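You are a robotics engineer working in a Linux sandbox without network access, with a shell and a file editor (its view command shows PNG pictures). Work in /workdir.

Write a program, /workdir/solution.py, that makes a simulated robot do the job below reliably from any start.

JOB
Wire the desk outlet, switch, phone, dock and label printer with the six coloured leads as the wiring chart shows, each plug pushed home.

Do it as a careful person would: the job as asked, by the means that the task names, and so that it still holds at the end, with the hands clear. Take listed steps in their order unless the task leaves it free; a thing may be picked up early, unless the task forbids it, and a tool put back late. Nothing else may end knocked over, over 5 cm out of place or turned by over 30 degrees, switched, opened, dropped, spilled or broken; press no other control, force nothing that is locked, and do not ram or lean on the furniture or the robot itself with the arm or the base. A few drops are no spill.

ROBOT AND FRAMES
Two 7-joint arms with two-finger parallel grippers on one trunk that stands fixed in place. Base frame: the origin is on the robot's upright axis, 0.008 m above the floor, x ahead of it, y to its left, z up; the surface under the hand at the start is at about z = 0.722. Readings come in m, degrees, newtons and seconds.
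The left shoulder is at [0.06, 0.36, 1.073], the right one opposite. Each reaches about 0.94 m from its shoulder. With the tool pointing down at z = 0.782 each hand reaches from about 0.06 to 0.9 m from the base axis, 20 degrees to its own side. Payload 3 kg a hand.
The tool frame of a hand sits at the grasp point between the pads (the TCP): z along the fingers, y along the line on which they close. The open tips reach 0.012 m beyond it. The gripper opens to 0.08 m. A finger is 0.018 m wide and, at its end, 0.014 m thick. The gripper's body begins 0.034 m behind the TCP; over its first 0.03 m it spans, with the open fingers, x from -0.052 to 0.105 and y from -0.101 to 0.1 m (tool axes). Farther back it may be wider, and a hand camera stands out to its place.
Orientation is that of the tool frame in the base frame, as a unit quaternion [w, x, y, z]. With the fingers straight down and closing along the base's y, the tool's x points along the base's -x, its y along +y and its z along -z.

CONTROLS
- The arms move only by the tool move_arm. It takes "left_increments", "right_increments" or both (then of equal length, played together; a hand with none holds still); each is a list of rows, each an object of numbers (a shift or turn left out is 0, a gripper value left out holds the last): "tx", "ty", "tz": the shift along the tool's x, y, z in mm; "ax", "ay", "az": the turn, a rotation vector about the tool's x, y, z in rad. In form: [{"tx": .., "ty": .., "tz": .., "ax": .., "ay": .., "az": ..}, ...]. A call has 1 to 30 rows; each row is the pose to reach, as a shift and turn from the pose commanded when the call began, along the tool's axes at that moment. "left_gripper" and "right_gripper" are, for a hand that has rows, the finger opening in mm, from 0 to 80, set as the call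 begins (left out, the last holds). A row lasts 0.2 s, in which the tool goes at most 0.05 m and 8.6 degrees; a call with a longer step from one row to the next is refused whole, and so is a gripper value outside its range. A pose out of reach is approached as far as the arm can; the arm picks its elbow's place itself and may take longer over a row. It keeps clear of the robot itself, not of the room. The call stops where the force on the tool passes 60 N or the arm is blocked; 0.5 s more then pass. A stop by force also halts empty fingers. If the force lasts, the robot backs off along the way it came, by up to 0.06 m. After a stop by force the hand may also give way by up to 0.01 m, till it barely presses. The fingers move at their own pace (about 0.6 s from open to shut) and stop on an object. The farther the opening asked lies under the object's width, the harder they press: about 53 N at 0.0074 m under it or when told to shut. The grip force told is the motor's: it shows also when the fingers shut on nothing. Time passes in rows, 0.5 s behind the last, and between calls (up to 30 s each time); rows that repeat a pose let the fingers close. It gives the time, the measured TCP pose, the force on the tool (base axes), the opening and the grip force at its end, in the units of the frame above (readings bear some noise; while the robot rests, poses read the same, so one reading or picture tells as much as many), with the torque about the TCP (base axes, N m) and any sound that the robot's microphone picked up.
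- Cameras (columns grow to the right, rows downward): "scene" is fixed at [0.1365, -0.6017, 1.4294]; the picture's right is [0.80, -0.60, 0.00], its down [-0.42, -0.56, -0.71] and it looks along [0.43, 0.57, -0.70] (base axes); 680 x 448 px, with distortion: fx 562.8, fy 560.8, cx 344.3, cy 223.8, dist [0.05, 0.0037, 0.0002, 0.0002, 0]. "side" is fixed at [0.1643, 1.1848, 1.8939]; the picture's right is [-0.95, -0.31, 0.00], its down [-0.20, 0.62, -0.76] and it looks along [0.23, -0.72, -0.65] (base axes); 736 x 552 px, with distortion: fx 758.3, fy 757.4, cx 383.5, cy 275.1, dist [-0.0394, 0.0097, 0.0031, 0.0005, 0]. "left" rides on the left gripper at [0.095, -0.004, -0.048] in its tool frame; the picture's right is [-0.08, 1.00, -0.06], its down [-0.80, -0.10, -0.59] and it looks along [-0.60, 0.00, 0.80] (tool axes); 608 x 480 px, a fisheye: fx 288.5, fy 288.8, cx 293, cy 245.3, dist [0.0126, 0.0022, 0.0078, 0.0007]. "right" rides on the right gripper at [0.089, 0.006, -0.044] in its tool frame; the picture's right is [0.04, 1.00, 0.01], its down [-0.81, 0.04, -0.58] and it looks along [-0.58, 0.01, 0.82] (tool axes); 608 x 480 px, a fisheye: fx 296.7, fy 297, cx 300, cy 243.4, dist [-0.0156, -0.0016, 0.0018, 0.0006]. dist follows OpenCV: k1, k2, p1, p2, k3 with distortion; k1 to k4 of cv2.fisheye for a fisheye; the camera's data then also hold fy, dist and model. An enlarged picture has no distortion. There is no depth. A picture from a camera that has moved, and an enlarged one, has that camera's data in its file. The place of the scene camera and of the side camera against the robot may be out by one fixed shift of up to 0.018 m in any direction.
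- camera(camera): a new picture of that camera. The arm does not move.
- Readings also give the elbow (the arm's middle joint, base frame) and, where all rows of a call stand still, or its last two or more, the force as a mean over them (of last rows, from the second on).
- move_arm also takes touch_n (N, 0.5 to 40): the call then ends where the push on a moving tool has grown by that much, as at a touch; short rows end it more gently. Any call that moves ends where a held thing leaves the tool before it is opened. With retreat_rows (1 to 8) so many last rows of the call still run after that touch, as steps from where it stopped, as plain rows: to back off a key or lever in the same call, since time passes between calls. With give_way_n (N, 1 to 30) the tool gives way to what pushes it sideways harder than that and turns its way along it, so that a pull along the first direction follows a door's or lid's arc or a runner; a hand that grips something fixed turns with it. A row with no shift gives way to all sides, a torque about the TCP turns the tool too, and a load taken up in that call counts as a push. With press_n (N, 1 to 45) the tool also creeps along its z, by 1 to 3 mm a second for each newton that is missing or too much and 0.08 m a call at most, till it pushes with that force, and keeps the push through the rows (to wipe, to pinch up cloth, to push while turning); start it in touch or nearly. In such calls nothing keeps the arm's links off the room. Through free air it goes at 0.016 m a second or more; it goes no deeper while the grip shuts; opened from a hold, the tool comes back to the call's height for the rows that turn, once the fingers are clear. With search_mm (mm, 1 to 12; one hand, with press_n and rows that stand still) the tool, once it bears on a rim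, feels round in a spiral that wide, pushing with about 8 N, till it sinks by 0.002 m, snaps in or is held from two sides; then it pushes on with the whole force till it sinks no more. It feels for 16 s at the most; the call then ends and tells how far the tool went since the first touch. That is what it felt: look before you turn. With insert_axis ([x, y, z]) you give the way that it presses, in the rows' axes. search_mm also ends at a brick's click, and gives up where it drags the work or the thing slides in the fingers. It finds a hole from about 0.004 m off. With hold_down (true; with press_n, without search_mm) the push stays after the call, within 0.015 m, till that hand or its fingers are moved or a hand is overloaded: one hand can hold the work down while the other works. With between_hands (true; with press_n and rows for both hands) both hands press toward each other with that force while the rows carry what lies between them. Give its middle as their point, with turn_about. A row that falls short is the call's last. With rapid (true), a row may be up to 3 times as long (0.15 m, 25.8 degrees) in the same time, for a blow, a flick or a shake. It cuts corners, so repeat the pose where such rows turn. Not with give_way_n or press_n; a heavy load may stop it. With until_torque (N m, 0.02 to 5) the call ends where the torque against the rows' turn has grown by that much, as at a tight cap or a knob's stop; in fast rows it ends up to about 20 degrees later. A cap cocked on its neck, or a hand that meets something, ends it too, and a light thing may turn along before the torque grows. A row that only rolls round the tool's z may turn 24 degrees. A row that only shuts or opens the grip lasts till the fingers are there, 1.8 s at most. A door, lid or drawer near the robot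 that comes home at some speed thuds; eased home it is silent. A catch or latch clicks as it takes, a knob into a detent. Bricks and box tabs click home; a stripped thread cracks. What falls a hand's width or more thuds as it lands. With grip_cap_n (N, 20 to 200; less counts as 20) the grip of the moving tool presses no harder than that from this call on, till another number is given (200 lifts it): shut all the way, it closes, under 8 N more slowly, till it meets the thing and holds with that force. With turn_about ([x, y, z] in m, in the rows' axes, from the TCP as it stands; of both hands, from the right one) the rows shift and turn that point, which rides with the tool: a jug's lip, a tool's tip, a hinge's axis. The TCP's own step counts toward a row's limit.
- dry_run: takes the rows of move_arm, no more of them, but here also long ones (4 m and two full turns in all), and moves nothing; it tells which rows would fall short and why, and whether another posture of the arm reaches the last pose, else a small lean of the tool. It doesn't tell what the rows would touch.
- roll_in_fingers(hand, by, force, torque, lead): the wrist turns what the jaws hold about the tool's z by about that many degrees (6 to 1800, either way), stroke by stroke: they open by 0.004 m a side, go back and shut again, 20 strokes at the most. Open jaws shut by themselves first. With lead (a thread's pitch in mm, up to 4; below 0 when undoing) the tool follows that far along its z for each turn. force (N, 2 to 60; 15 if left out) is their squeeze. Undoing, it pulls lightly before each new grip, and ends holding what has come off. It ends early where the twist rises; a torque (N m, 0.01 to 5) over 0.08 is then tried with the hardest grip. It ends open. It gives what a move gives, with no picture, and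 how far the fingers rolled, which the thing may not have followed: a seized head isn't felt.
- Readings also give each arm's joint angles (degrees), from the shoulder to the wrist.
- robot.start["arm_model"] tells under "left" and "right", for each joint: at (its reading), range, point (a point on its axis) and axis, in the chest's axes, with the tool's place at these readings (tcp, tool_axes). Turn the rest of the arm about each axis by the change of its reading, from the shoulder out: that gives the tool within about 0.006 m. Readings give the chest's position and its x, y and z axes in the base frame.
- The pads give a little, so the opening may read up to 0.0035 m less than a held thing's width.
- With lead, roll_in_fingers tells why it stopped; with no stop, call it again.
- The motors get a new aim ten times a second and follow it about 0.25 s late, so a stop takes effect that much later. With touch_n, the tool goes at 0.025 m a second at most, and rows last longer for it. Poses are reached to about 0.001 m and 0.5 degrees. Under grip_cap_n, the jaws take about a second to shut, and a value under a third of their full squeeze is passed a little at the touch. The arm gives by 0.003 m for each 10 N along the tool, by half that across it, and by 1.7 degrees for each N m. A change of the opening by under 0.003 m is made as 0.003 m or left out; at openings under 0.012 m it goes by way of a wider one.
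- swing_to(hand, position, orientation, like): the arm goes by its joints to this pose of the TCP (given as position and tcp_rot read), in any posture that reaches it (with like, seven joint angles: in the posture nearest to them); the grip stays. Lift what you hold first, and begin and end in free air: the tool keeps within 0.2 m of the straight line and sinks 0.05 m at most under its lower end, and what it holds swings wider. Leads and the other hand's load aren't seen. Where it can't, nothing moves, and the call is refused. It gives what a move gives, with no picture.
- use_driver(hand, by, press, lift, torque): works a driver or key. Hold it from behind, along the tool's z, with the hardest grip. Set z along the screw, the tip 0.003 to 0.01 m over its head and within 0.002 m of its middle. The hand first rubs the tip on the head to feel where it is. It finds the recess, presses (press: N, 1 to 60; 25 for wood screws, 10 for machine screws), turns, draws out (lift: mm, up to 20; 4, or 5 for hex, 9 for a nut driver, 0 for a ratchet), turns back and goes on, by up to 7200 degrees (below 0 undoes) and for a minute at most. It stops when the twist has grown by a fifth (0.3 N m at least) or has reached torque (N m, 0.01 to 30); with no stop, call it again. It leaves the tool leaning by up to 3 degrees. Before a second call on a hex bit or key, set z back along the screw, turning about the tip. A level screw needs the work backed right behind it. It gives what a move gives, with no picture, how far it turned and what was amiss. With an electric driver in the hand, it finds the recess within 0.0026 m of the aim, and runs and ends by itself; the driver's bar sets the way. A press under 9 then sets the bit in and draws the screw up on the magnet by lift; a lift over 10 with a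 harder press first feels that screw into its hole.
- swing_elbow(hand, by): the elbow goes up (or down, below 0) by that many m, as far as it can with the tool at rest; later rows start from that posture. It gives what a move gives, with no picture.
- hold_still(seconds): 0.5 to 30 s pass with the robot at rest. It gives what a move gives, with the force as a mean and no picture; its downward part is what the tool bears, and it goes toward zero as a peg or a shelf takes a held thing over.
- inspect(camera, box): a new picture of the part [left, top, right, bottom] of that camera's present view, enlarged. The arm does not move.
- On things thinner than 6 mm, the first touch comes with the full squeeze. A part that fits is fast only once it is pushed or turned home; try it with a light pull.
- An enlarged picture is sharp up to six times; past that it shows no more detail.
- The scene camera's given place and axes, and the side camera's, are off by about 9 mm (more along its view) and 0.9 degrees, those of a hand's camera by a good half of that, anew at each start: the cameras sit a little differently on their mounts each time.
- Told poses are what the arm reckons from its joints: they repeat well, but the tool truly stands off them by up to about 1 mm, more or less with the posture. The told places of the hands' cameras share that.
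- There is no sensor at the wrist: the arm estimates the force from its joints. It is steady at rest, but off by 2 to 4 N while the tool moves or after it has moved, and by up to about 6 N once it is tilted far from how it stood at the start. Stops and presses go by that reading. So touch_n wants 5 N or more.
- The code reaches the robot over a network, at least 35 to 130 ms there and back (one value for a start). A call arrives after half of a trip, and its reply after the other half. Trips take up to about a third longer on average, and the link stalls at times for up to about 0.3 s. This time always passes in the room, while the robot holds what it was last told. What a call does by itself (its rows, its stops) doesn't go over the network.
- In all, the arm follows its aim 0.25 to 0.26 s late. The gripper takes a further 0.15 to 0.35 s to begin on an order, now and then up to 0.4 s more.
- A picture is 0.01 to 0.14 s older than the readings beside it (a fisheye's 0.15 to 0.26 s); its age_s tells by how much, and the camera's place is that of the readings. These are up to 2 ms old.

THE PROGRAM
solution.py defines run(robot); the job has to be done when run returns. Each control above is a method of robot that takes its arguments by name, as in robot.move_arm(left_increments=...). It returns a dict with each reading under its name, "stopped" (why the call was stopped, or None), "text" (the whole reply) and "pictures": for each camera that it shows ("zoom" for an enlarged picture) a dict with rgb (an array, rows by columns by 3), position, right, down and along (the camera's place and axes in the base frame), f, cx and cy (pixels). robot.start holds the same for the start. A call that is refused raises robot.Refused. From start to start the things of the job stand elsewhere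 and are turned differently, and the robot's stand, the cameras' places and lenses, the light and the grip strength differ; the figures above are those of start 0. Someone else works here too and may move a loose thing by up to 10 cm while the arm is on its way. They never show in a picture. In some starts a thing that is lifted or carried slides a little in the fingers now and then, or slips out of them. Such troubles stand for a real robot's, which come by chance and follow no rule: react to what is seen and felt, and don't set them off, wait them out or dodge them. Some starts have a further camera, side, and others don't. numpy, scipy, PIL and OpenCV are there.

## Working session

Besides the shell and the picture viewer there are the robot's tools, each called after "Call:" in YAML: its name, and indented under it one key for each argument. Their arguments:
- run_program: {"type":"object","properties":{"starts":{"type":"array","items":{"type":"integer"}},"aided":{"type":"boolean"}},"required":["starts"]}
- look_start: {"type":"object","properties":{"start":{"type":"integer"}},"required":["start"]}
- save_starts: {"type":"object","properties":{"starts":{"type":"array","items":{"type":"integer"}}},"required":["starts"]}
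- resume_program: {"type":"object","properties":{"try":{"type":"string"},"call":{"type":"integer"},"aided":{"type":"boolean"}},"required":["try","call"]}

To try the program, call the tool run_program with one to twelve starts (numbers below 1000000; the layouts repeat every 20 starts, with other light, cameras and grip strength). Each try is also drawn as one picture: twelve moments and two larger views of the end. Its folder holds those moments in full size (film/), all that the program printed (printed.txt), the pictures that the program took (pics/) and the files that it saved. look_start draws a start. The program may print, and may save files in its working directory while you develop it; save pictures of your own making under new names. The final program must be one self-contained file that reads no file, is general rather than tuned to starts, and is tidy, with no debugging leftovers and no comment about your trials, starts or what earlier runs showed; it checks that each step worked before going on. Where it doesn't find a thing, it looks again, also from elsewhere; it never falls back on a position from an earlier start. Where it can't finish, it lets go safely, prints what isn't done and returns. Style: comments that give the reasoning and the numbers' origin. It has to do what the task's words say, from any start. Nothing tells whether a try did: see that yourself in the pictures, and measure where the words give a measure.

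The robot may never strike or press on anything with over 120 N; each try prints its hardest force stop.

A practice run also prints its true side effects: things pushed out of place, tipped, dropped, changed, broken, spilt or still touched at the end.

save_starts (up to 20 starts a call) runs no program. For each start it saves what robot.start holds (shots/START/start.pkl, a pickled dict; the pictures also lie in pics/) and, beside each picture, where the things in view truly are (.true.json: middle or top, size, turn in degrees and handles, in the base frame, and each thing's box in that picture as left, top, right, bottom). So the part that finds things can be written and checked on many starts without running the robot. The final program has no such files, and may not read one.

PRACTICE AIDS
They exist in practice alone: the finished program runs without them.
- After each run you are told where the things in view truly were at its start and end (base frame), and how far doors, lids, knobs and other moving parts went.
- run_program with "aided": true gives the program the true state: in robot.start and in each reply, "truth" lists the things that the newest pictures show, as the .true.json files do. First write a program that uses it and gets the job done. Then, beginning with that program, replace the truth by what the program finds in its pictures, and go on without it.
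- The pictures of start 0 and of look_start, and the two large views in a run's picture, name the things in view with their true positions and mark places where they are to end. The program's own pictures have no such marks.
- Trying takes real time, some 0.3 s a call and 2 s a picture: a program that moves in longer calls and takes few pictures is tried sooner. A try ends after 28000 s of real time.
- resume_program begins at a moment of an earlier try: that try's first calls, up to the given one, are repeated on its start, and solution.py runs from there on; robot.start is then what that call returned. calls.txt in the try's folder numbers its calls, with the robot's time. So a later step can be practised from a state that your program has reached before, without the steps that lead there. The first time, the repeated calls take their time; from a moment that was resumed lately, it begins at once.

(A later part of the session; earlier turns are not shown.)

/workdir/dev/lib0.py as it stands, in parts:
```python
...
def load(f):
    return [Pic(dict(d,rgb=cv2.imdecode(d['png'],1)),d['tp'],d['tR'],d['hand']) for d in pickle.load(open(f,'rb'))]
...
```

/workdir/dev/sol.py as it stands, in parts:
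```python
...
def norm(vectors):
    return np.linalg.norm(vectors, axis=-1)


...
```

```bash
cd /workdir && cat src/b_devices.py src/c_chart.py
```

```text
# ------------------------------------------------------------------ the devices

# All sizes are in mm at scale 1, measured in calibrated close views; the scale of the kit at
# hand is measured anew. A device's frame stands on the desk under the middle of its front,
# x into the device, y to the left. `place` is where along the row to begin looking for it.
Model = namedtuple("Model", "width depth height ink loose place pitch ports")
MODELS = {
    "OUTLET": Model(94, 75, 63.0, -1, False, 155, 42, (("DATA", "net"), ("POWER", "power"))),
    "SWITCH": Model(130, 84, 55.4, 1, False, 0, 42, (("POWER", "power"), ("UPLINK", "net"), ("PHONE", "net"))),
    "PHONE": Model(140, 104, 58.0, 1, True, -180, 44, (("NET", "net"), ("AUDIO", "audio"), ("PC", "net"))),
    "DOCK": Model(122, 74, 55.4, 1, False, -335, 40, (("NET", "net"), ("AUDIO", "audio"), ("USB", "usb"))),
    "PRINTER": Model(84, 104, 80.4, -1, True, -465, 0, (("USB", "usb"),)),
}
SOCKET_HEIGHT = 28.6
# Bounds (x, x, y, y, z, z) of the phone's handset, the printer's lid and the other devices' screw tabs.
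EXTRAS = {"PHONE": (62, 106, -82, 82, 0, 92), "PRINTER": (40, 104, -36, 36, 0, 101)}
SCREW_TAB = (-20, 0, -10, 10, 0, 3)
# The rail runs this far behind the fronts of the screwed-down devices.
RAIL = 107.0
MOUTHS = {"net": (12.5, 8.9), "usb": (12.8, 5.3), "power": (6.3, 6.3), "audio": (4.3, 4.3)}
# Width and height of the printed words. The names of the ports stand 10.1 mm behind the top's
# front edge and again, a little smaller, 17.3 mm over their sockets; titles stand 26.4 mm behind it.
TITLES = {"OUTLET": (63.8, 11.2), "SWITCH": (65.5, 12.2), "PHONE": (58.7, 12.1), "DOCK": (48.8, 12.1),
          "PRINTER": (57.2, 9.2)}
ON_TOP = {"DATA": (30.4, 8.2), "POWER": (32.0, 6.4), "UPLINK": (32.3, 6.45), "PHONE": (32.4, 6.95),
          "NET": (23.3, 8.4), "AUDIO": (32.6, 7.55), "PC": (15.1, 8.5), "USB": (23.6, 8.45)}
ON_FRONT = {**ON_TOP, "DATA": (28.8, 7.85), "NET": (22.0, 8.0), "PC": (14.3, 8.1), "USB": (22.3, 8.0)}


def draw_word(word, width, height):
    """The word in a bold grotesque like that of the print, stretched to a size in pixels."""
    page = Image.new("L", (110 * len(word), 140))
    pen, font, x = ImageDraw.Draw(page), ImageFont.load_default(100), 10
    for letter in word:
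        pen.text((x, 10), letter, fill=255, font=font, stroke_width=3)
        x += font.getlength(letter) + 4
    glyphs = np.asarray(page.crop(page.getbbox()), np.float32) / 255
    return cv2.resize(glyphs, (width, height), interpolation=cv2.INTER_AREA)


class Print:
    """Words and socket mouths on a flat face, drawn for matching; u runs right, v down, in mm."""

    FINE = 0.1

    def __init__(self, words, ink, mouths=()):
        boxes = np.array([box for _, *box in [*words, *mouths]])
        low = (boxes[:, :2] - boxes[:, 2:] / 2).min(0) - 4
        high = (boxes[:, :2] + boxes[:, 2:] / 2).max(0) + 4
        self.middle, self.size = (low + high) / 2, high - low
        self.low = low
        v, u = np.indices((self.size[::-1] / self.FINE).astype(int)) * self.FINE + low[::-1, None, None]
        self.drawing = np.zeros(u.shape, np.float32)
        self.marks = []
        for word, *box in words:
            left, top = np.rint((np.array(box[:2]) - np.array(box[2:]) / 2 - low) / self.FINE + 0.5).astype(int)
            width, height = np.rint(np.array(box[2:]) / self.FINE).astype(int)
            self.drawing[top:top + height, left:left + width] = ink * draw_word(word, width, height)
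            # Long words count as two marks, so that a single title also fixes the turn.
            halves = (-0.25, 0.25) if box[2] > 45 else (0,)
            self.marks += [(box[0] + k * box[2], box[1], box[2] / len(halves) + 3, box[3] + 3) for k in halves]
        for _, x, y, width, height in mouths:
            outside = (np.hypot(u - x, v - y) - width / 2 if width == height
                       else np.maximum(abs(u - x) - width / 2, abs(v - y) - height / 2))
            # A mouth is dark with a 0.6 mm grey rim, which stands out only from a dark case.
            self.drawing[outside < 0.6] = 1.0 if ink > 0 else -0.3
            self.drawing[outside < 0] = -0.3 if ink > 0 else -1.0
            self.marks.append((x, y, width + 4, height + 4))
        self.marks = np.array(self.marks)

    def template(self, box, pixel, angle=0.0):
        """The part (u, v, width, height) with pixels of so many mm, turned by an angle."""
        width, height = int(box[2] / pixel) | 1, int(box[3] / pixel) | 1
        linear = turn("z", angle)[:2, :2] * pixel / self.FINE
        offset = (np.array(box[:2]) - self.low) / self.FINE - linear @ [width // 2, height // 2]
        return cv2.warpAffine(self._softened(round(pixel, 1)), np.c_[linear, offset], (width, height),
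                              flags=cv2.INTER_LINEAR | cv2.WARP_INVERSE_MAP)

    @lru_cache(maxsize=None)
    def _softened(self, pixel):
        return blur(self.drawing, 0.7 * pixel / self.FINE)


def contrast(view, sheet):
    """Brightness on a sheet relative to its surroundings, which takes shadows and glare out."""
    light = np.log(view.flatten(sheet).mean(2) + 15)
    return blur(light, 0.6) - blur(light, 4 * MM / sheet.pixel)


def search_print(view, sheet, face, angles, scales):
    """Where on a sheet a print fits best: score, point of its middle, angle, scale."""
    seen, best = contrast(view, sheet), (-1.0,)
    for angle, scale in itertools.product(angles, scales):
        reach = np.abs(turn("z", angle)[:2, :2]) @ face.size
        drawn = face.template([*face.middle, *reach], sheet.pixel / MM / scale, angle)
        drawn -= blur(drawn, 4 * MM / sheet.pixel)
        # The turned print fills only part of its box: the rest mustn't count against it.
        inside = cv2.dilate((abs(drawn) > 0.1).astype(np.float32), np.ones((3, 3)))
        drawn = (drawn - drawn[inside > 0].mean()) * inside
        energy = cv2.matchTemplate(seen * seen, inside, cv2.TM_CCORR) + inside.sum() * 0.03 ** 2
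        score, corner = peak_of(cv2.matchTemplate(seen, drawn, cv2.TM_CCORR) / np.sqrt(energy * (drawn ** 2).sum()))
        if score > best[0]:
            best = (score, sheet.point(corner + np.array(drawn.shape[::-1]) // 2), angle, scale)
    return best


def match_marks(view, face, plane, scale, slack):
    """Pixels of those marks of a print that show within `slack` of where they should, by index.

    `plane` is the print's frame: x right, y down."""
    sheet = Sheet(plane(np.r_[face.middle, 0] * scale * MM), plane.R[:, 0], plane.R[:, 1],
                  *(face.size * scale * MM + 2 * slack), 0.2 * MM)
    seen, found, room = contrast(view, sheet), {}, int(slack / sheet.pixel)
    for index, mark in enumerate(face.marks):
        drawn = face.template(mark, sheet.pixel / MM / scale)
        half = np.array(drawn.shape[::-1]) // 2
        middle = np.rint(sheet.uv(plane(np.r_[mark[:2], 0] * scale * MM))).astype(int)
        (left, top), (right, bottom) = middle - half - room, middle + half + room + 1
        score, place = peak_of(cv2.matchTemplate(seen[top:bottom, left:right], drawn, cv2.TM_CCOEFF_NORMED))
        point = sheet.point(middle + place - room)
        if score > 0.6 and abs(place - room).max() < room and view.shows(point, 10):
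            found[index] = view.project(point)
    return found


class Device:
    def __init__(self, name):
        self.name, self.model = name, MODELS[name]
        self.pose, self.scale, self.seen_by, self.backed_at = None, 1.0, None, None
        ports = self.model.ports
        self.across = [(k - (len(ports) - 1) / 2) * self.model.pitch for k in range(len(ports))]
        self.top = Print([(name, 0, -26.4, *TITLES[name])]
                         + [(port, u, -10.1, *ON_TOP[port]) for (port, _), u in zip(ports, self.across)],
                         self.model.ink)
        self.front = Print([(port, u, -17.3, *ON_FRONT[port]) for (port, _), u in zip(ports, self.across)],
                           self.model.ink,
                           [(kind, u, 0, *MOUTHS[kind]) for (_, kind), u in zip(ports, self.across)])

    def at(self, x, y, z):
        """A point given in the device's frame, in mm at scale 1."""
        return self.pose(np.array([x, y, z]) * self.scale * MM)

    def plane(self, face):
        if face is self.top:
            return Pose(self.at(0, 0, self.model.height), self.pose.R @ [[0, -1, 0], [-1, 0, 0], [0, 0, -1]])
        # The words and the sockets' rims stand a little proud of the front.
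        return Pose(self.at(-0.5, 0, SOCKET_HEIGHT), self.pose.R @ [[0, 0, 1], [-1, 0, 0], [0, -1, 0]])

    def mark_points(self, face):
        return self.plane(face)(np.c_[face.marks[:, :2], np.zeros(len(face.marks))] * self.scale * MM)

    @property
    def label(self):
        return self.plane(self.top)(np.r_[self.top.middle, 0] * self.scale * MM)

    def socket(self, index):
        return Pose(self.at(0, -self.across[index], SOCKET_HEIGHT), self.pose.R)

    def search(self, view, reach, swing, sizes=(1.0,)):
        """Look for the top's print within `reach` and `swing` degrees of the present pose.

        A print that looks larger than it should, by one of the `sizes`, is that much nearer."""
        before, eye = self.pose, view.pose.p
        for pixel, angles in ((0.9 * MM, np.arange(-swing, swing + 1, 3.0)), (0.4 * MM, np.arange(-2, 2.1, 0.5))):
            sheet = Sheet.level(self.label, self.pose.yaw, 0.15 + 2 * reach, 0.13 + 2 * reach, pixel)
            score, point, angle, scale = search_print(view, sheet, self.top, angles, self.scale * np.array(sizes))
            self.pose = Pose(self.pose.p, turn("z", angle) @ self.pose.R)
            self.pose = self.pose.shifted(eye + (point - eye) * self.scale / scale - self.label)
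            reach, sizes = 0.0, (1.0,)
        # The right print scores 0.7 and more, other words and clutter under 0.45.
        if score < 0.52:
            self.pose = before
        return score >= 0.52

    def sight(self, view, face, slack=3 * MM):
        return view, face, match_marks(view, face, self.plane(face), self.scale, slack)

    def fit(self, sightings, free="xyzt"):
        """Adjust x, y, z, turn and scale, as far as named, to sighted marks; gives the misfit."""
        sightings = [s for s in sightings if s[2]]
        if sum(len(marks) for _, _, marks in sightings) < (len(free) + 2) // 2:
            return np.inf
        pose, scale = self.pose, self.scale

        def misses(values):
            x, y, z, t, s = (dict(zip(free, values)).get(key, 0.0) for key in "xyzts")
            self.pose, self.scale = pose.nudged(np.array([x * MM, y * MM, z * MM, 0, 0, t / 100])), scale + s / 100
            return np.concatenate([np.cross(self.mark_points(face)[list(marks)] - view.pose.p,
                                            view.rays(list(marks.values()))) for view, face, marks in sightings])

        best = least_squares(lambda values: misses(values).ravel() / MM, np.zeros(len(free)),
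                             loss="soft_l1", f_scale=0.3)
        return float(np.median(norm(misses(best.x))))


def fit_mount(sightings, height=None):
    """The error of a hand camera's mount that makes all rays to each mark meet, and their miss.

    Pictures fix the error along the fingers poorly; a height of the marks, felt by touch, does it well."""
    marks = sorted({index for _, _, found in sightings for index in found})
    marks = [index for index in marks if sum(index in found for _, _, found in sightings) >= 4]
    seen = np.array([[index in found for index in marks] for _, _, found in sightings])
    rays = np.array([view.rays([found.get(index, view.centre) for index in marks]) @ view.pose.R
                     for view, _, found in sightings])

    def misses(fix):
        cameras = [view.told.nudged(fix) for view, _, _ in sightings]
        along = np.array([ray @ camera.R.T for ray, camera in zip(rays, cameras)])
        origins = np.array([camera.p for camera in cameras])
        across = (np.eye(3) - along[..., None] * along[..., None, :]) * seen[..., None, None]
        points = np.linalg.solve(across.sum(0), np.einsum("kjab,kb->ja", across, origins)[..., None])[..., 0]
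        if height is not None:
            points[:, 2] = height
        return np.einsum("kjab,kjb->kja", across, points - origins[:, None])[seen]

    best = least_squares(lambda fix: misses(fix).ravel() / MM, np.zeros(6), x_scale=0.01, loss="soft_l1", f_scale=0.4)
    return best.x, float(np.median(norm(misses(best.x))))


# ------------------------------------------------------------------ the chart

LEADS = {"yellow": "net", "blue": "net", "red": "net", "green": "audio", "black": "power", "white": "usb"}
HUES = {"red": 0, "yellow": 48, "green": 135, "blue": 218}
# The chart leans back 25 degrees behind the row. In mm on it: the boxes of its five titles, and
# the twelve terminals from left to right, whose lines run down from 54 to 69 mm under the titles.
CHART_TITLES = (("OUTLET", -234.0, 0, 68.0, 12.5), ("SWITCH", -119.7, 0, 96.6, 18.0), ("PHONE", 7.0, 0, 89.8, 18.4),
                ("DOCK", 128.6, 0, 73.8, 18.4), ("PRINTER", 228.6, 0, 61.2, 10.0))
CHART_TERMINALS = (-249.0, -217.0, -151.4, -118.9, -86.4, -27.7, 6.3, 40.3, 97.1, 128.1, 159.2, 228.1)


def hue_and_saturation(rgb):
    """Of a float picture that has been divided by the colour of something white or grey."""
    hsv = cv2.cvtColor(np.asarray(rgb, np.float32), cv2.COLOR_RGB2HSV)
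    return hsv[..., 0], hsv[..., 1]


def read_chart(view, plane):
    """The two (device, port index) pairs of each colour, or None if the reading makes no sense."""
    titles = Print(CHART_TITLES, -1)
    sheet = Sheet(plane.p, plane.R[:, 0], plane.R[:, 1], 0.75, 0.22, MM)
    score, middle, angle, size = search_print(view, sheet, titles, np.arange(-2, 2.1, 0.5),
                                              np.arange(0.96, 1.09, 0.008))
    if score < 0.4:
        return None
    axes = plane.R @ turn("z", -angle)
    ports = [(name, index, kind) for name, model in MODELS.items() for index, (_, kind) in enumerate(model.ports)]
    wiring = {colour: [] for colour in LEADS}
    for u, (name, index, kind) in zip(CHART_TERMINALS, ports):
        centre = middle + axes[:, :2] @ ([u, 61.5] - titles.middle) * size * MM
        across = np.median(view.flatten(Sheet(centre, axes[:, 0], axes[:, 1], 24 * MM, 12 * MM, 0.5 * MM)), 0)
        line = across[22:27].mean(0) / np.median(np.r_[across[:10], across[-10:]], 0)
        hue, saturation = (value[0, 0] for value in hue_and_saturation([[line]]))
        if saturation > 0.3 and np.ptp(line) > 0.12:
            colour = min(HUES, key=lambda c: abs(wrap(hue - HUES[c])))
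        else:
            colour = "white" if line.mean() > 0.6 else "black"
        if LEADS[colour] == kind:
            wiring[colour].append((name, index))
    return wiring if all(len(ends) == 2 for ends in wiring.values()) else None
```

Call:
run_program:
  starts: [301,304,306,307,308,310,311,313]

```text
start 301: the program ran to its end; ended at 1587 s after 721 calls; force stops 0; side effects: none; picture: runs/043_start301/film.png
truly, at the start (base frame, m): yellow lead middle [0.351, 0.16, 0.732]; yellow plug middle [0.461, 0.193, 0.734], turned -83.0 degrees; yellow plug middle [0.459, 0.129, 0.734], turned -91.0 degrees; black lead middle [0.288, 0.289, 0.73]; black plug middle [0.321, 0.408, 0.733], turned -50.0 degrees; black plug middle [0.426, 0.287, 0.733], turned -69.0 degrees; blue lead middle [0.416, 0.078, 0.733]; blue plug middle [0.523, 0.052, 0.734], turned -128.0 degrees; blue plug middle [0.508, 0.016, 0.734], turned -106.0 degrees; green lead middle [0.411, 0.128, 0.73]; green plug middle [0.515, 0.177, 0.733], turned -80.0 degrees; green plug middle [0.525, 0.118, 0.733], turned -80.0 degrees; red lead middle [0.389, -0.222, 0.73]; red plug middle [0.451, -0.182, 0.734], turned -90.0 degrees; red plug middle [0.532, -0.221, 0.734], turned -76.0 degrees; white lead middle [0.448, -0.012, 0.73]
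truly, at the end (base frame, m): yellow lead middle [0.431, 0.312, 0.745]; yellow plug middle [0.512, 0.42, 0.757], turned -77.0 degrees; yellow plug middle [0.551, 0.248, 0.757], turned -77.0 degrees; black lead middle [0.426, 0.311, 0.742]; black plug middle [0.52, 0.378, 0.757], turned -77.0 degrees; black plug middle [0.539, 0.29, 0.757], turned -77.0 degrees; blue lead middle [0.48, 0.109, 0.742]; blue plug middle [0.56, 0.206, 0.757], turned -77.0 degrees; blue plug middle [0.585, 0.101, 0.757], turned -76.0 degrees; green lead middle [0.513, -0.021, 0.74]; green plug middle [0.595, 0.058, 0.757], turned -78.0 degrees; green plug middle [0.624, -0.079, 0.757], turned -77.0 degrees; red lead middle [0.531, -0.078, 0.746]; red plug middle [0.605, 0.014, 0.757], turned -75.0 degrees; red plug middle [0.614, -0.039, 0.757], turned -77.0 degrees; white lead middle [0.548, -0.149, 0.744]
All twelve plugs are home.

start 304: the program ran to its end; ended at 1448 s after 706 calls; force stops 1, the hardest at 60 N; side effects: none; picture: runs/043_start304/film.png
truly, at the start (base frame, m): yellow lead middle [0.416, 0.117, 0.728]; yellow plug middle [0.475, 0.121, 0.729], turned -135.0 degrees; yellow plug middle [0.547, 0.108, 0.73], turned -111.0 degrees; black lead middle [0.455, 0.324, 0.725]; black plug middle [0.565, 0.257, 0.728], turned -130.0 degrees; black plug middle [0.489, 0.237, 0.728], turned -128.0 degrees; blue lead middle [0.474, -0.153, 0.727]; blue plug middle [0.526, -0.065, 0.729], turned -69.0 degrees; blue plug middle [0.593, -0.11, 0.729], turned -53.0 degrees; green lead middle [0.435, -0.055, 0.725]; green plug middle [0.507, 0.022, 0.728], turned -49.0 degrees; green plug middle [0.555, -0.028, 0.728], turned -68.0 degrees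; red lead middle [0.471, -0.409, 0.726]; red plug middle [0.531, -0.322, 0.729], turned -60.0 degrees; red plug middle [0.6, -0.39, 0.729], turned -60.0 degrees; white lead middle [0.487, -0.145, 0.727]
truly, at the end (base frame, m): yellow lead middle [0.511, 0.183, 0.738]; yellow plug middle [0.603, 0.288, 0.751], turned -85.0 degrees; yellow plug middle [0.618, 0.113, 0.751], turned -86.0 degrees; black lead middle [0.505, 0.182, 0.736]; black plug middle [0.605, 0.246, 0.751], turned -85.0 degrees; black plug middle [0.612, 0.155, 0.751], turned -84.0 degrees; blue lead middle [0.521, 0.004, 0.737]; blue plug middle [0.621, 0.07, 0.751], turned -85.0 degrees; blue plug middle [0.633, -0.038, 0.751], turned -85.0 degrees; green lead middle [0.536, -0.156, 0.736]; green plug middle [0.637, -0.083, 0.752], turned -85.0 degrees; green plug middle [0.646, -0.221, 0.751], turned -85.0 degrees; red lead middle [0.533, -0.151, 0.738]; red plug middle [0.64, -0.127, 0.751], turned -86.0 degrees; red plug middle [0.642, -0.18, 0.752], turned -85.0 degrees; white lead middle [0.548, -0.33, 0.737]
All twelve plugs are home.

start 306: the program ran to its end; ended at 1618 s after 768 calls; force stops 1, the hardest at 60 N; side effects: none; picture: runs/043_start306/film.png
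truly, at the start (base frame, m): yellow lead middle [0.504, 0.223, 0.724]; yellow plug middle [0.597, 0.307, 0.727], turned -55.0 degrees; yellow plug middle [0.604, 0.237, 0.727], turned -58.0 degrees; black lead middle [0.49, 0.339, 0.723]; black plug middle [0.577, 0.394, 0.726], turned -80.0 degrees; black plug middle [0.604, 0.348, 0.726], turned -93.0 degrees; blue lead middle [0.502, 0.043, 0.724]; blue plug middle [0.619, 0.089, 0.727], turned -92.0 degrees; blue plug middle [0.601, -0.023, 0.727], turned -99.0 degrees; green lead middle [0.547, 0.184, 0.724]; green plug middle [0.644, 0.218, 0.726], turned -92.0 degrees; green plug middle [0.666, 0.175, 0.726], turned -83.0 degrees; red lead middle [0.545, -0.26, 0.724]; red plug middle [0.654, -0.23, 0.727], turned -90.0 degrees; red plug middle [0.654, -0.29, 0.727], turned -90.0 degrees; white lead middle [0.529, -0.06, 0.723]
truly, at the end (base frame, m): yellow lead middle [0.609, 0.308, 0.735]; yellow plug middle [0.708, 0.405, 0.75], turned -88.0 degrees; yellow plug middle [0.712, 0.228, 0.75], turned -89.0 degrees; black lead middle [0.603, 0.308, 0.735]; black plug middle [0.707, 0.362, 0.75], turned -89.0 degrees; black plug middle [0.71, 0.271, 0.75], turned -89.0 degrees; blue lead middle [0.624, 0.103, 0.736]; blue plug middle [0.713, 0.186, 0.75], turned -88.0 degrees; blue plug middle [0.718, 0.11, 0.75], turned -88.0 degrees; green lead middle [0.628, -0.003, 0.74]; green plug middle [0.72, 0.066, 0.75], turned -104.0 degrees; green plug middle [0.721, -0.106, 0.75], turned -89.0 degrees; red lead middle [0.612, -0.025, 0.736]; red plug middle [0.72, 0.021, 0.75], turned -88.0 degrees; red plug middle [0.72, -0.066, 0.75], turned -89.0 degrees; white lead middle [0.619, -0.205, 0.734]
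All twelve plugs are home.

start 307: the program ran to its end; ended at 1389 s after 675 calls; force stops 0; side effects: none; picture: runs/043_start307/film.png
truly, at the start (base frame, m): yellow lead middle [0.613, 0.124, 0.724]; yellow plug middle [0.746, 0.161, 0.728], turned -84.0 degrees; yellow plug middle [0.686, 0.046, 0.728], turned -89.0 degrees; black lead middle [0.629, 0.269, 0.724]; black plug middle [0.748, 0.274, 0.727], turned -100.0 degrees; black plug middle [0.716, 0.202, 0.727], turned -112.0 degrees; blue lead middle [0.548, -0.165, 0.724]; blue plug middle [0.61, -0.104, 0.728], turned -82.0 degrees; blue plug middle [0.682, -0.147, 0.728], turned -76.0 degrees; green lead middle [0.498, -0.064, 0.724]; green plug middle [0.597, -0.012, 0.726], turned -62.0 degrees; green plug middle [0.614, -0.085, 0.726], turned -92.0 degrees; red lead middle [0.521, -0.419, 0.724]; red plug middle [0.593, -0.362, 0.728], turned -73.0 degrees; red plug middle [0.656, -0.435, 0.728], turned -91.0 degrees; white lead middle [0.563, -0.248, 0.724]
truly, at the end (base frame, m): yellow lead middle [0.66, 0.176, 0.736]; yellow plug middle [0.771, 0.248, 0.75], turned -97.0 degrees; yellow plug middle [0.751, 0.074, 0.75], turned -97.0 degrees; black lead middle [0.654, 0.175, 0.735]; black plug middle [0.764, 0.207, 0.749], turned -97.0 degrees; black plug middle [0.754, 0.115, 0.75], turned -97.0 degrees; blue lead middle [0.641, -0.026, 0.737]; blue plug middle [0.746, 0.032, 0.75], turned -96.0 degrees; blue plug middle [0.74, -0.045, 0.75], turned -96.0 degrees; green lead middle [0.625, -0.15, 0.735]; green plug middle [0.736, -0.089, 0.75], turned -97.0 degrees; green plug middle [0.712, -0.259, 0.75], turned -97.0 degrees; red lead middle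 [0.618, -0.156, 0.736]; red plug middle [0.73, -0.132, 0.75], turned -97.0 degrees; red plug middle [0.716, -0.219, 0.75], turned -97.0 degrees; white lead middle [0.6, -0.313, 0.737]
All twelve plugs are home.

start 308: the program ran to its end; ended at 1437 s after 664 calls; force stops 0; side effects: none; picture: runs/043_start308/film.png
truly, at the start (base frame, m): yellow lead middle [0.566, 0.134, 0.739]; yellow plug middle [0.621, 0.232, 0.742], turned -45.0 degrees; yellow plug middle [0.689, 0.15, 0.742], turned -82.0 degrees; black lead middle [0.568, 0.335, 0.739]; black plug middle [0.665, 0.275, 0.741], turned -137.0 degrees; black plug middle [0.639, 0.27, 0.741], turned -108.0 degrees; blue lead middle [0.553, -0.021, 0.744]; blue plug middle [0.651, -0.023, 0.745], turned -98.0 degrees; blue plug middle [0.653, -0.057, 0.742], turned -99.0 degrees; green lead middle [0.555, 0.041, 0.74]; green plug middle [0.659, 0.11, 0.741], turned -53.0 degrees; green plug middle [0.661, 0.022, 0.741], turned -82.0 degrees; red lead middle [0.608, -0.26, 0.739]; red plug middle [0.729, -0.28, 0.742], turned -109.0 degrees; red plug middle [0.689, -0.314, 0.742], turned -116.0 degrees; white lead middle [0.587, -0.174, 0.738]
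truly, at the end (base frame, m): yellow lead middle [0.652, 0.238, 0.751]; yellow plug middle [0.749, 0.331, 0.764], turned -87.0 degrees; yellow plug middle [0.758, 0.156, 0.764], turned -88.0 degrees; black lead middle [0.647, 0.235, 0.75]; black plug middle [0.75, 0.29, 0.763], turned -87.0 degrees; black plug middle [0.755, 0.197, 0.764], turned -87.0 degrees; blue lead middle [0.667, 0.046, 0.751]; blue plug middle [0.76, 0.115, 0.764], turned -85.0 degrees; blue plug middle [0.768, 0.046, 0.764], turned -87.0 degrees; green lead middle [0.674, -0.08, 0.753]; green plug middle [0.771, 0.003, 0.764], turned -87.0 degrees; green plug middle [0.774, -0.178, 0.764], turned -88.0 degrees; red lead middle [0.666, -0.098, 0.749]; red plug middle [0.772, -0.04, 0.764], turned -87.0 degrees; red plug middle [0.772, -0.139, 0.764], turned -87.0 degrees; white lead middle [0.673, -0.264, 0.75]
All twelve plugs are home.

start 310: the program ran to its end; ended at 2098 s after 962 calls; force stops 0; side effects: none; picture: runs/043_start310/film.png
truly, at the start (base frame, m): yellow lead middle [0.501, 0.127, 0.732]; yellow plug middle [0.614, 0.137, 0.736], turned -100.0 degrees; yellow plug middle [0.603, 0.078, 0.736], turned -100.0 degrees; black lead middle [0.533, 0.261, 0.732]; black plug middle [0.639, 0.214, 0.735], turned -121.0 degrees; black plug middle [0.606, 0.195, 0.735], turned -109.0 degrees; blue lead middle [0.596, 0.01, 0.733]; blue plug middle [0.716, 0.001, 0.736], turned -150.0 degrees; blue plug middle [0.618, -0.128, 0.736], turned -152.0 degrees; green lead middle [0.569, 0.093, 0.733]; green plug middle [0.71, 0.11, 0.734], turned -92.0 degrees; green plug middle [0.62, 0.032, 0.734], turned -66.0 degrees; red lead middle [0.502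, -0.366, 0.732]; red plug middle [0.595, -0.363, 0.736], turned -111.0 degrees; red plug middle [0.621, -0.407, 0.736], turned -104.0 degrees; white lead middle [0.509, -0.258, 0.735]
truly, at the end (base frame, m): yellow lead middle [0.65, 0.196, 0.746]; yellow plug middle [0.757, 0.279, 0.758], turned -92.0 degrees; yellow plug middle [0.748, 0.103, 0.758], turned -93.0 degrees; black lead middle [0.645, 0.198, 0.743]; black plug middle [0.753, 0.237, 0.758], turned -93.0 degrees; black plug middle [0.749, 0.145, 0.758], turned -93.0 degrees; blue lead middle [0.644, -0.012, 0.745]; blue plug middle [0.746, 0.061, 0.758], turned -93.0 degrees; blue plug middle [0.728, -0.042, 0.758], turned -89.0 degrees; green lead middle [0.648, -0.117, 0.748]; green plug middle [0.728, -0.086, 0.758], turned -91.0 degrees; green plug middle [0.731, -0.231, 0.758], turned -94.0 degrees; red lead middle [0.622, -0.162, 0.742]; red plug middle [0.728, -0.13, 0.758], turned -90.0 degrees; red plug middle [0.733, -0.191, 0.758], turned -93.0 degrees; white lead middle [0.621, -0.32, 0.745]
All twelve plugs are home.

start 311: the program ran to its end; ended at 5202 s after 2408 calls; force stops 2, the hardest at 60 N; side effects: none; picture: runs/043_start311/film.png
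truly, at the start (base frame, m): yellow lead middle [0.527, 0.123, 0.727]; yellow plug middle [0.622, 0.199, 0.729], turned -63.0 degrees; yellow plug middle [0.632, 0.133, 0.729], turned -62.0 degrees; black lead middle [0.419, 0.223, 0.725]; black plug middle [0.49, 0.285, 0.728], turned -93.0 degrees; black plug middle [0.549, 0.217, 0.728], turned -81.0 degrees; blue lead middle [0.463, -0.112, 0.727]; blue plug middle [0.563, -0.098, 0.729], turned -104.0 degrees; blue plug middle [0.578, -0.123, 0.729], turned -71.0 degrees; green lead middle [0.48, 0.039, 0.725]; green plug middle [0.564, 0.039, 0.728], turned -119.0 degrees; green plug middle [0.588, -0.047, 0.728], turned -120.0 degrees; red lead middle [0.455, -0.365, 0.725]; red plug middle [0.579, -0.326, 0.729], turned -83.0 degrees; red plug middle [0.542, -0.426, 0.729], turned -77.0 degrees; white lead middle [0.487, -0.142, 0.725]
truly, at the end (base frame, m): yellow lead middle [0.57, 0.197, 0.737]; yellow plug middle [0.673, 0.283, 0.751], turned -91.0 degrees; yellow plug middle [0.67, 0.107, 0.751], turned -91.0 degrees; black lead middle [0.574, 0.188, 0.738]; black plug middle [0.669, 0.149, 0.751], turned -91.0 degrees; black plug middle [0.671, 0.24, 0.751], turned -91.0 degrees; blue lead middle [0.562, 0.007, 0.736]; blue plug middle [0.669, 0.064, 0.751], turned -91.0 degrees; blue plug middle [0.669, -0.041, 0.751], turned -91.0 degrees; green lead middle [0.563, -0.17, 0.738]; green plug middle [0.669, -0.086, 0.751], turned -91.0 degrees; green plug middle [0.663, -0.228, 0.751], turned -91.0 degrees; red lead middle [0.561, -0.17, 0.742]; red plug middle [0.667, -0.13, 0.751], turned -92.0 degrees; red plug middle [0.663, -0.188, 0.751], turned -89.0 degrees; white lead middle [0.584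, -0.285, 0.744]
All twelve plugs are home.

start 313: the program ran to its end; ended at 1542 s after 748 calls; force stops 0; side effects: none; picture: runs/043_start313/film.png
truly, at the start (base frame, m): yellow lead middle [0.441, 0.066, 0.73]; yellow plug middle [0.53, 0.145, 0.733], turned -76.0 degrees; yellow plug middle [0.561, 0.053, 0.733], turned -74.0 degrees; black lead middle [0.342, 0.244, 0.727]; black plug middle [0.441, 0.258, 0.732], turned -107.0 degrees; black plug middle [0.456, 0.214, 0.732], turned -89.0 degrees; blue lead middle [0.434, -0.168, 0.729]; blue plug middle [0.52, -0.125, 0.733], turned -95.0 degrees; blue plug middle [0.563, -0.188, 0.733], turned -88.0 degrees; green lead middle [0.451, 0.034, 0.728]; green plug middle [0.539, -0.025, 0.731], turned -149.0 degrees; green plug middle [0.518, -0.058, 0.731], turned -124.0 degrees; red lead middle [0.359, -0.315, 0.728]; red plug middle [0.456, -0.272, 0.733], turned -83.0 degrees; red plug middle [0.471, -0.374, 0.733], turned -125.0 degrees; white lead middle [0.45, -0.303, 0.73]
truly, at the end (base frame, m): yellow lead middle [0.513, 0.159, 0.74]; yellow plug middle [0.616, 0.248, 0.755], turned -90.0 degrees; yellow plug middle [0.615, 0.071, 0.755], turned -91.0 degrees; black lead middle [0.507, 0.159, 0.741]; black plug middle [0.614, 0.205, 0.755], turned -90.0 degrees; black plug middle [0.613, 0.115, 0.755], turned -91.0 degrees; blue lead middle [0.506, -0.007, 0.74]; blue plug middle [0.614, 0.028, 0.755], turned -90.0 degrees; blue plug middle [0.615, -0.044, 0.755], turned -91.0 degrees; green lead middle [0.513, -0.167, 0.739]; green plug middle [0.615, -0.089, 0.755], turned -91.0 degrees; green plug middle [0.612, -0.263, 0.755], turned -91.0 degrees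; red lead middle [0.558, -0.126, 0.754]; red plug middle [0.613, -0.134, 0.755], turned -92.0 degrees; red plug middle [0.612, -0.222, 0.755], turned -90.0 degrees; white lead middle [0.536, -0.283, 0.753]
All twelve plugs are home.
```

```bash
cd /workdir; cat dev/zs.py; cat dev/near.py; python3 dev/near.py 043_start306 0.72 0.066 0.75 720 768 4 330 close 2>&1 | tail -3
```

```text
import sys,glob,cv2,numpy as np,os
run,lo,hi,cols,size=sys.argv[1],*map(int,sys.argv[2:6]); stride=int(sys.argv[6]) if len(sys.argv)>6 else 1
fs=sorted((int(os.path.basename(f).split('_')[0]),f) for f in glob.glob(f'/workdir/runs/{run}/pics/*.png'))
ims=[]
for n,f in [x for x in fs if lo<=x[0]<=hi][::stride]:
    im=cv2.resize(cv2.imread(f),(size,size),interpolation=cv2.INTER_AREA)[::-1,::-1].copy()
    im=np.clip(im*(210/max(np.percentile(im,98),1)),0,255).astype(np.uint8)
    cv2.putText(im,str(n),(2,12),0,0.45,(0,255,255),1); ims.append(im)
while len(ims)%cols: ims.append(0*ims[0])
cv2.imwrite('/workdir/v/a.png',np.vstack([np.hstack(ims[i:i+cols]) for i in range(0,len(ims),cols)]))
"""near.py RUN x y z lo hi cols size [stride] : zooms whose centre ray passes near a point; steep ones only with 'top'"""
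import sys,glob,json,cv2,numpy as np,os
run=sys.argv[1]; P=np.array(list(map(float,sys.argv[2:5]))); lo,hi,cols,size=map(int,sys.argv[5:9]); mode=sys.argv[9] if len(sys.argv)>9 else 'top'
out=[]
for f in sorted(glob.glob(f'/workdir/runs/{run}/pics/*zoom*.json'),key=lambda f:int(os.path.basename(f).split('_')[0])):
    n=int(os.path.basename(f).split('_')[0])
    if not lo<=n<=hi: continue
    j=json.load(open(f)); R=np.array([j['right'],j['down'],j['along']]).T
    ray=R@np.array([(304-j['cx'])/j['f'],(304-j['cy'])/j['f'],1]); ray/=np.linalg.norm(ray)
    p=np.array(j['position']); hit=p+ray*(P[2]-p[2])/ray[2]; d=np.linalg.norm(hit-p)
    el=np.degrees(np.arcsin(-ray[2]))
    if np.linalg.norm(hit-P)>0.13: continue
    if mode=='top' and not(el>70 and 0.2<d<0.27): continue
    if mode=='close' and not d<0.18: continue
    if mode=='far' and not(el>70 and d>0.29): continue
    out.append((n,f))
print(len(out),[n for n,_ in out])
ims=[]
for n,f in out[:cols*8]:
    im=cv2.resize(cv2.imread(f[:-4]+'png'),(size,size),interpolation=cv2.INTER_AREA)[::-1,::-1].copy()
    im=np.clip(im*(210/max(np.percentile(im,98),1)),0,255).astype(np.uint8)
    cv2.putText(im,str(n),(2,12),0,0.45,(0,0,255),1); ims.append(im)
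while len(ims)%cols: ims.append(0*ims[0])
cv2.imwrite('/workdir/v/a.png',np.vstack([np.hstack(ims[i:i+cols]) for i in range(0,len(ims),cols)]))
    return _nx.concatenate(arrs, 0, dtype=dtype, casting=casting)
           ~~~~~~~~~~~~~~~^^^^^^^^^^^^^^^^^^^^^^^^^^^^^^^^^^^^^^^
ValueError: need at least one array to concatenate
```

View /workdir/v/a.png

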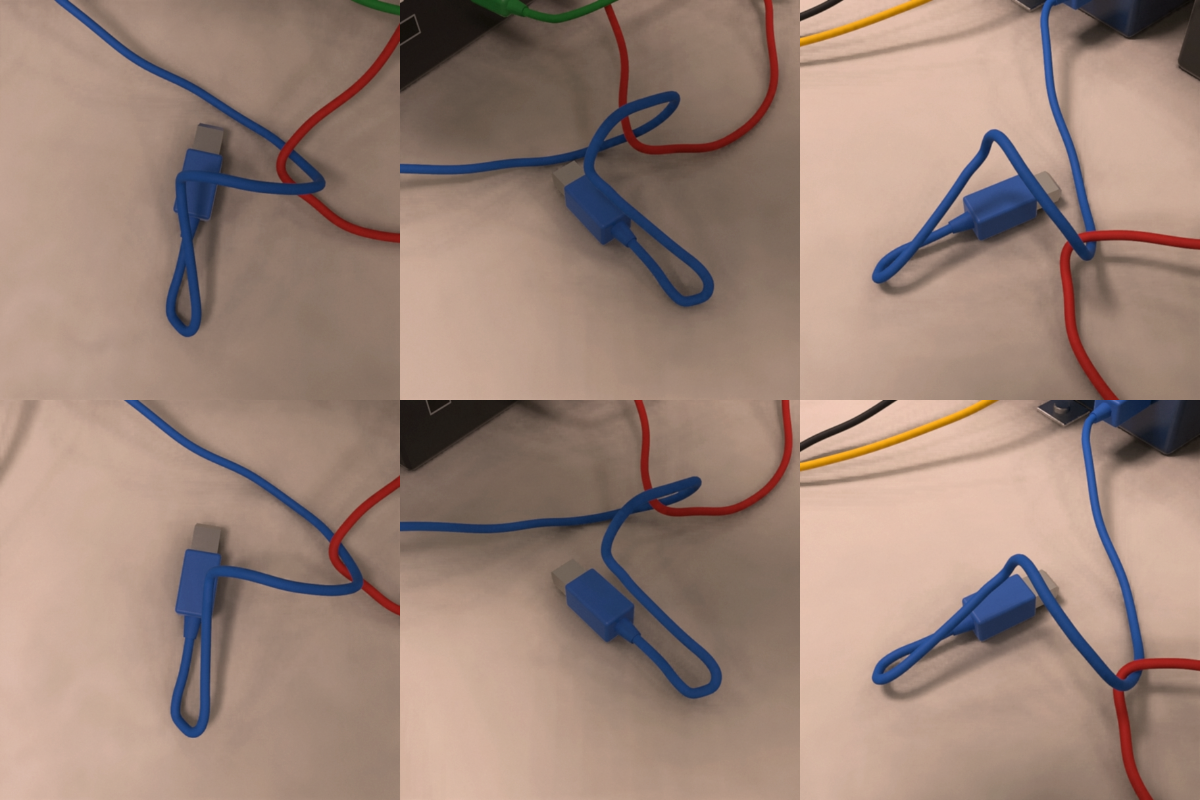

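```bash
cd /workdir && python3 dev/zs.py 043_start306 738 768 5 300 2>&1 | tail -3; cp v/a.png v/b.png; python3 - <<'E' 2>&1 | tail -30
import glob,json,os,numpy as np
# one token per study (top view at ~0.23 m) in 311
out=[]
for f in sorted(glob.glob('/workdir/runs/043_start311/pics/*zoom*.json'),key=lambda f:int(os.path.basename(f).split('_')[0])):
    n=int(os.path.basename(f).split('_')[0]); j=json.load(open(f)); R=np.array([j['right'],j['down'],j['along']]).T
    ray=R@np.array([(304-j['cx'])/j['f'],(304-j['cy'])/j['f'],1]); ray/=np.linalg.norm(ray)
    p=np.array(j['position']); hit=p+ray*(0.73-p[2])/ray[2]; d=np.linalg.norm(hit-p); el=np.degrees(np.arcsin(-ray[2]))
    if el>70 and 0.2<d<0.27: out.append('%d(%d,%d)'%(n,hit[0]*1000,hit[1]*1000))
print(len(out),' '.join(out))
E
```

```text
101 25(701,110) 72(695,-229) 168(621,135) 212(541,-233) 257(574,-45) 296(663,101) 316(538,220) 354(615,204) 395(530,351) 436(549,-101) 479(641,-146) 523(566,-325) 565(644,-147) 576(658,29) 582(643,-147) 615(522,-45) 655(558,-297) 692(574,-230) 706(574,-229) 731(570,-240) 758(447,-259) 772(447,-259) 778(449,-356) 804(621,-379) 835(606,-230) 879(649,-338) 885(649,-338) 909(580,-296) 933(580,-296) 954(580,-296) 976(580,-296) 997(580,-295) 1003(489,-241) 1028(504,-293) 1065(554,-272) 1166(558,-237) 1198(556,-242) 1226(553,-245) 1252(546,-250) 1258(463,-250) 1287(543,-248) 1293(459,-240) 1312(543,-248) 1318(461,-232) 1336(543,-248) 1342(461,-233) 1360(543,-248) 1366(462,-232) 1385(544,-248) 1391(462,-233) 1409(543,-249) 1415(461,-233) 1433(544,-248) 1439(462,-233) 1469(531,-248) 1498(544,417) 1509(604,-489) 1519(610,-256) 1529(610,-255) 1559(515,-179) 1579(652,-71) 1589(543,-190) 1609(380,415) 1627(549,-272) 1655(570,-244) 1661(504,-289) 1690(567,-243) 1696(491,-256) 1739(513,416) 1766(570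,-250) 1772(493,-259) 1815(618,-196) 1825(527,-227) 1831(493,-228) 1873(576,-223) 1903(542,-275) 1931(546,-278) 1937(465,-276) 1965(537,-273) 1994(530,-269) 2023(545,-280) 2029(464,-277) 2057(538,-275) 2087(545,-279) 2117(545,-279) 2123(463,-279) 2152(537,-276) 2158(462,-244) 2187(533,-266) 2193(466,-216) 2221(538,-259) 2227(472,-205) 2255(541,-251) 2283(542,-245) 2289(491,-189) 2318(543,-239) 2324(493,-197) 2356(518,-287) 2386(513,-280) 2417(533,-286) 2447(524,-286)
```

View /workdir/v/b.png

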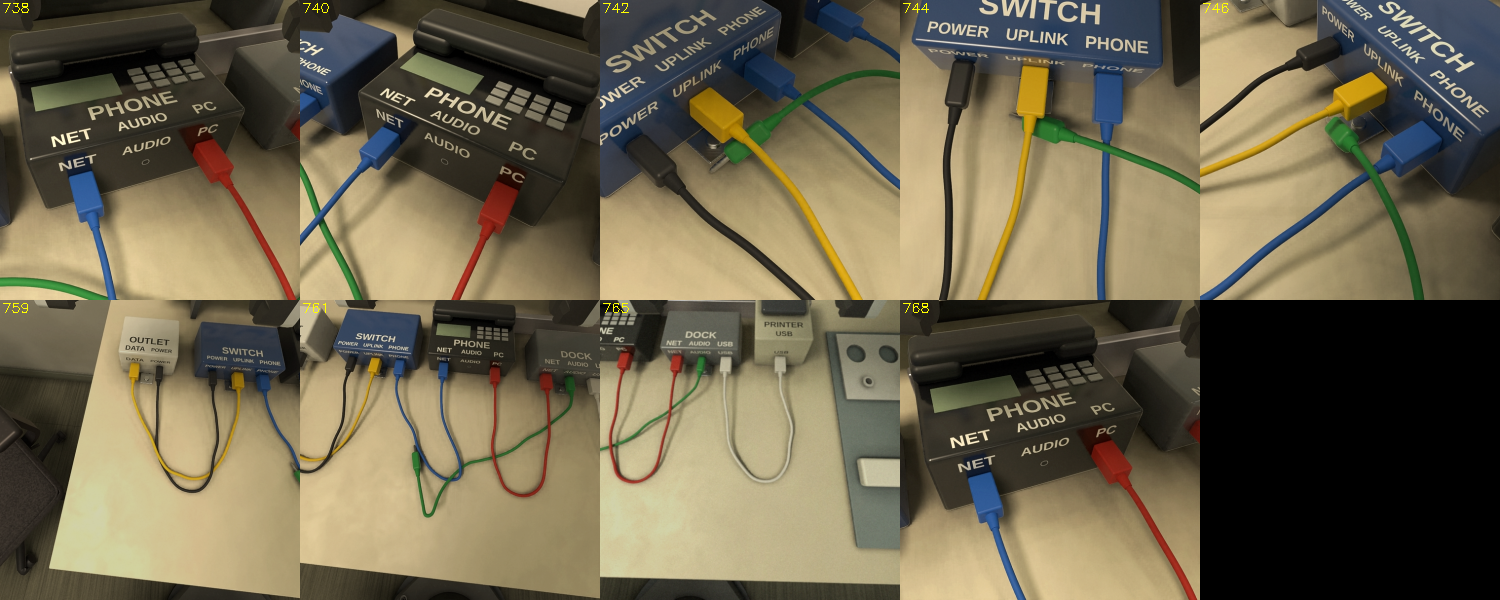

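```bash
cd /workdir && n=$(ls runs/043_start306/pics | sed 's/_.*//' | sort -n | uniq | tail -10 | head -1); python3 dev/zs.py 043_start306 $n 9999 5 300 2>&1 | tail -3; cp v/a.png v/b.png; python3 - <<'E' 2>&1 | tail
import cv2,numpy as np,glob
ims=[]
for n in (731,772,804,879,933,997,1028,1065,1166,1226,1312,1409,1469,1519,1559,1589,1627,1690,1815,1873,1965,2117,2283,2447):
    f=glob.glob(f'/workdir/runs/043_start311/pics/{n:03d}_zoom*.png')[0]
    im=cv2.resize(cv2.imread(f),(250,250),interpolation=cv2.INTER_AREA)[::-1,::-1].copy()
    im=np.clip(im*(210/max(np.percentile(im,98),1)),0,255).astype(np.uint8); cv2.putText(im,str(n),(2,12),0,0.45,(0,0,255),1); ims.append(im)
cv2.imwrite('/workdir/v/a.png',np.vstack([np.hstack(ims[i:i+6]) for i in range(0,24,6)]))
E
```

```text
(no output)
```

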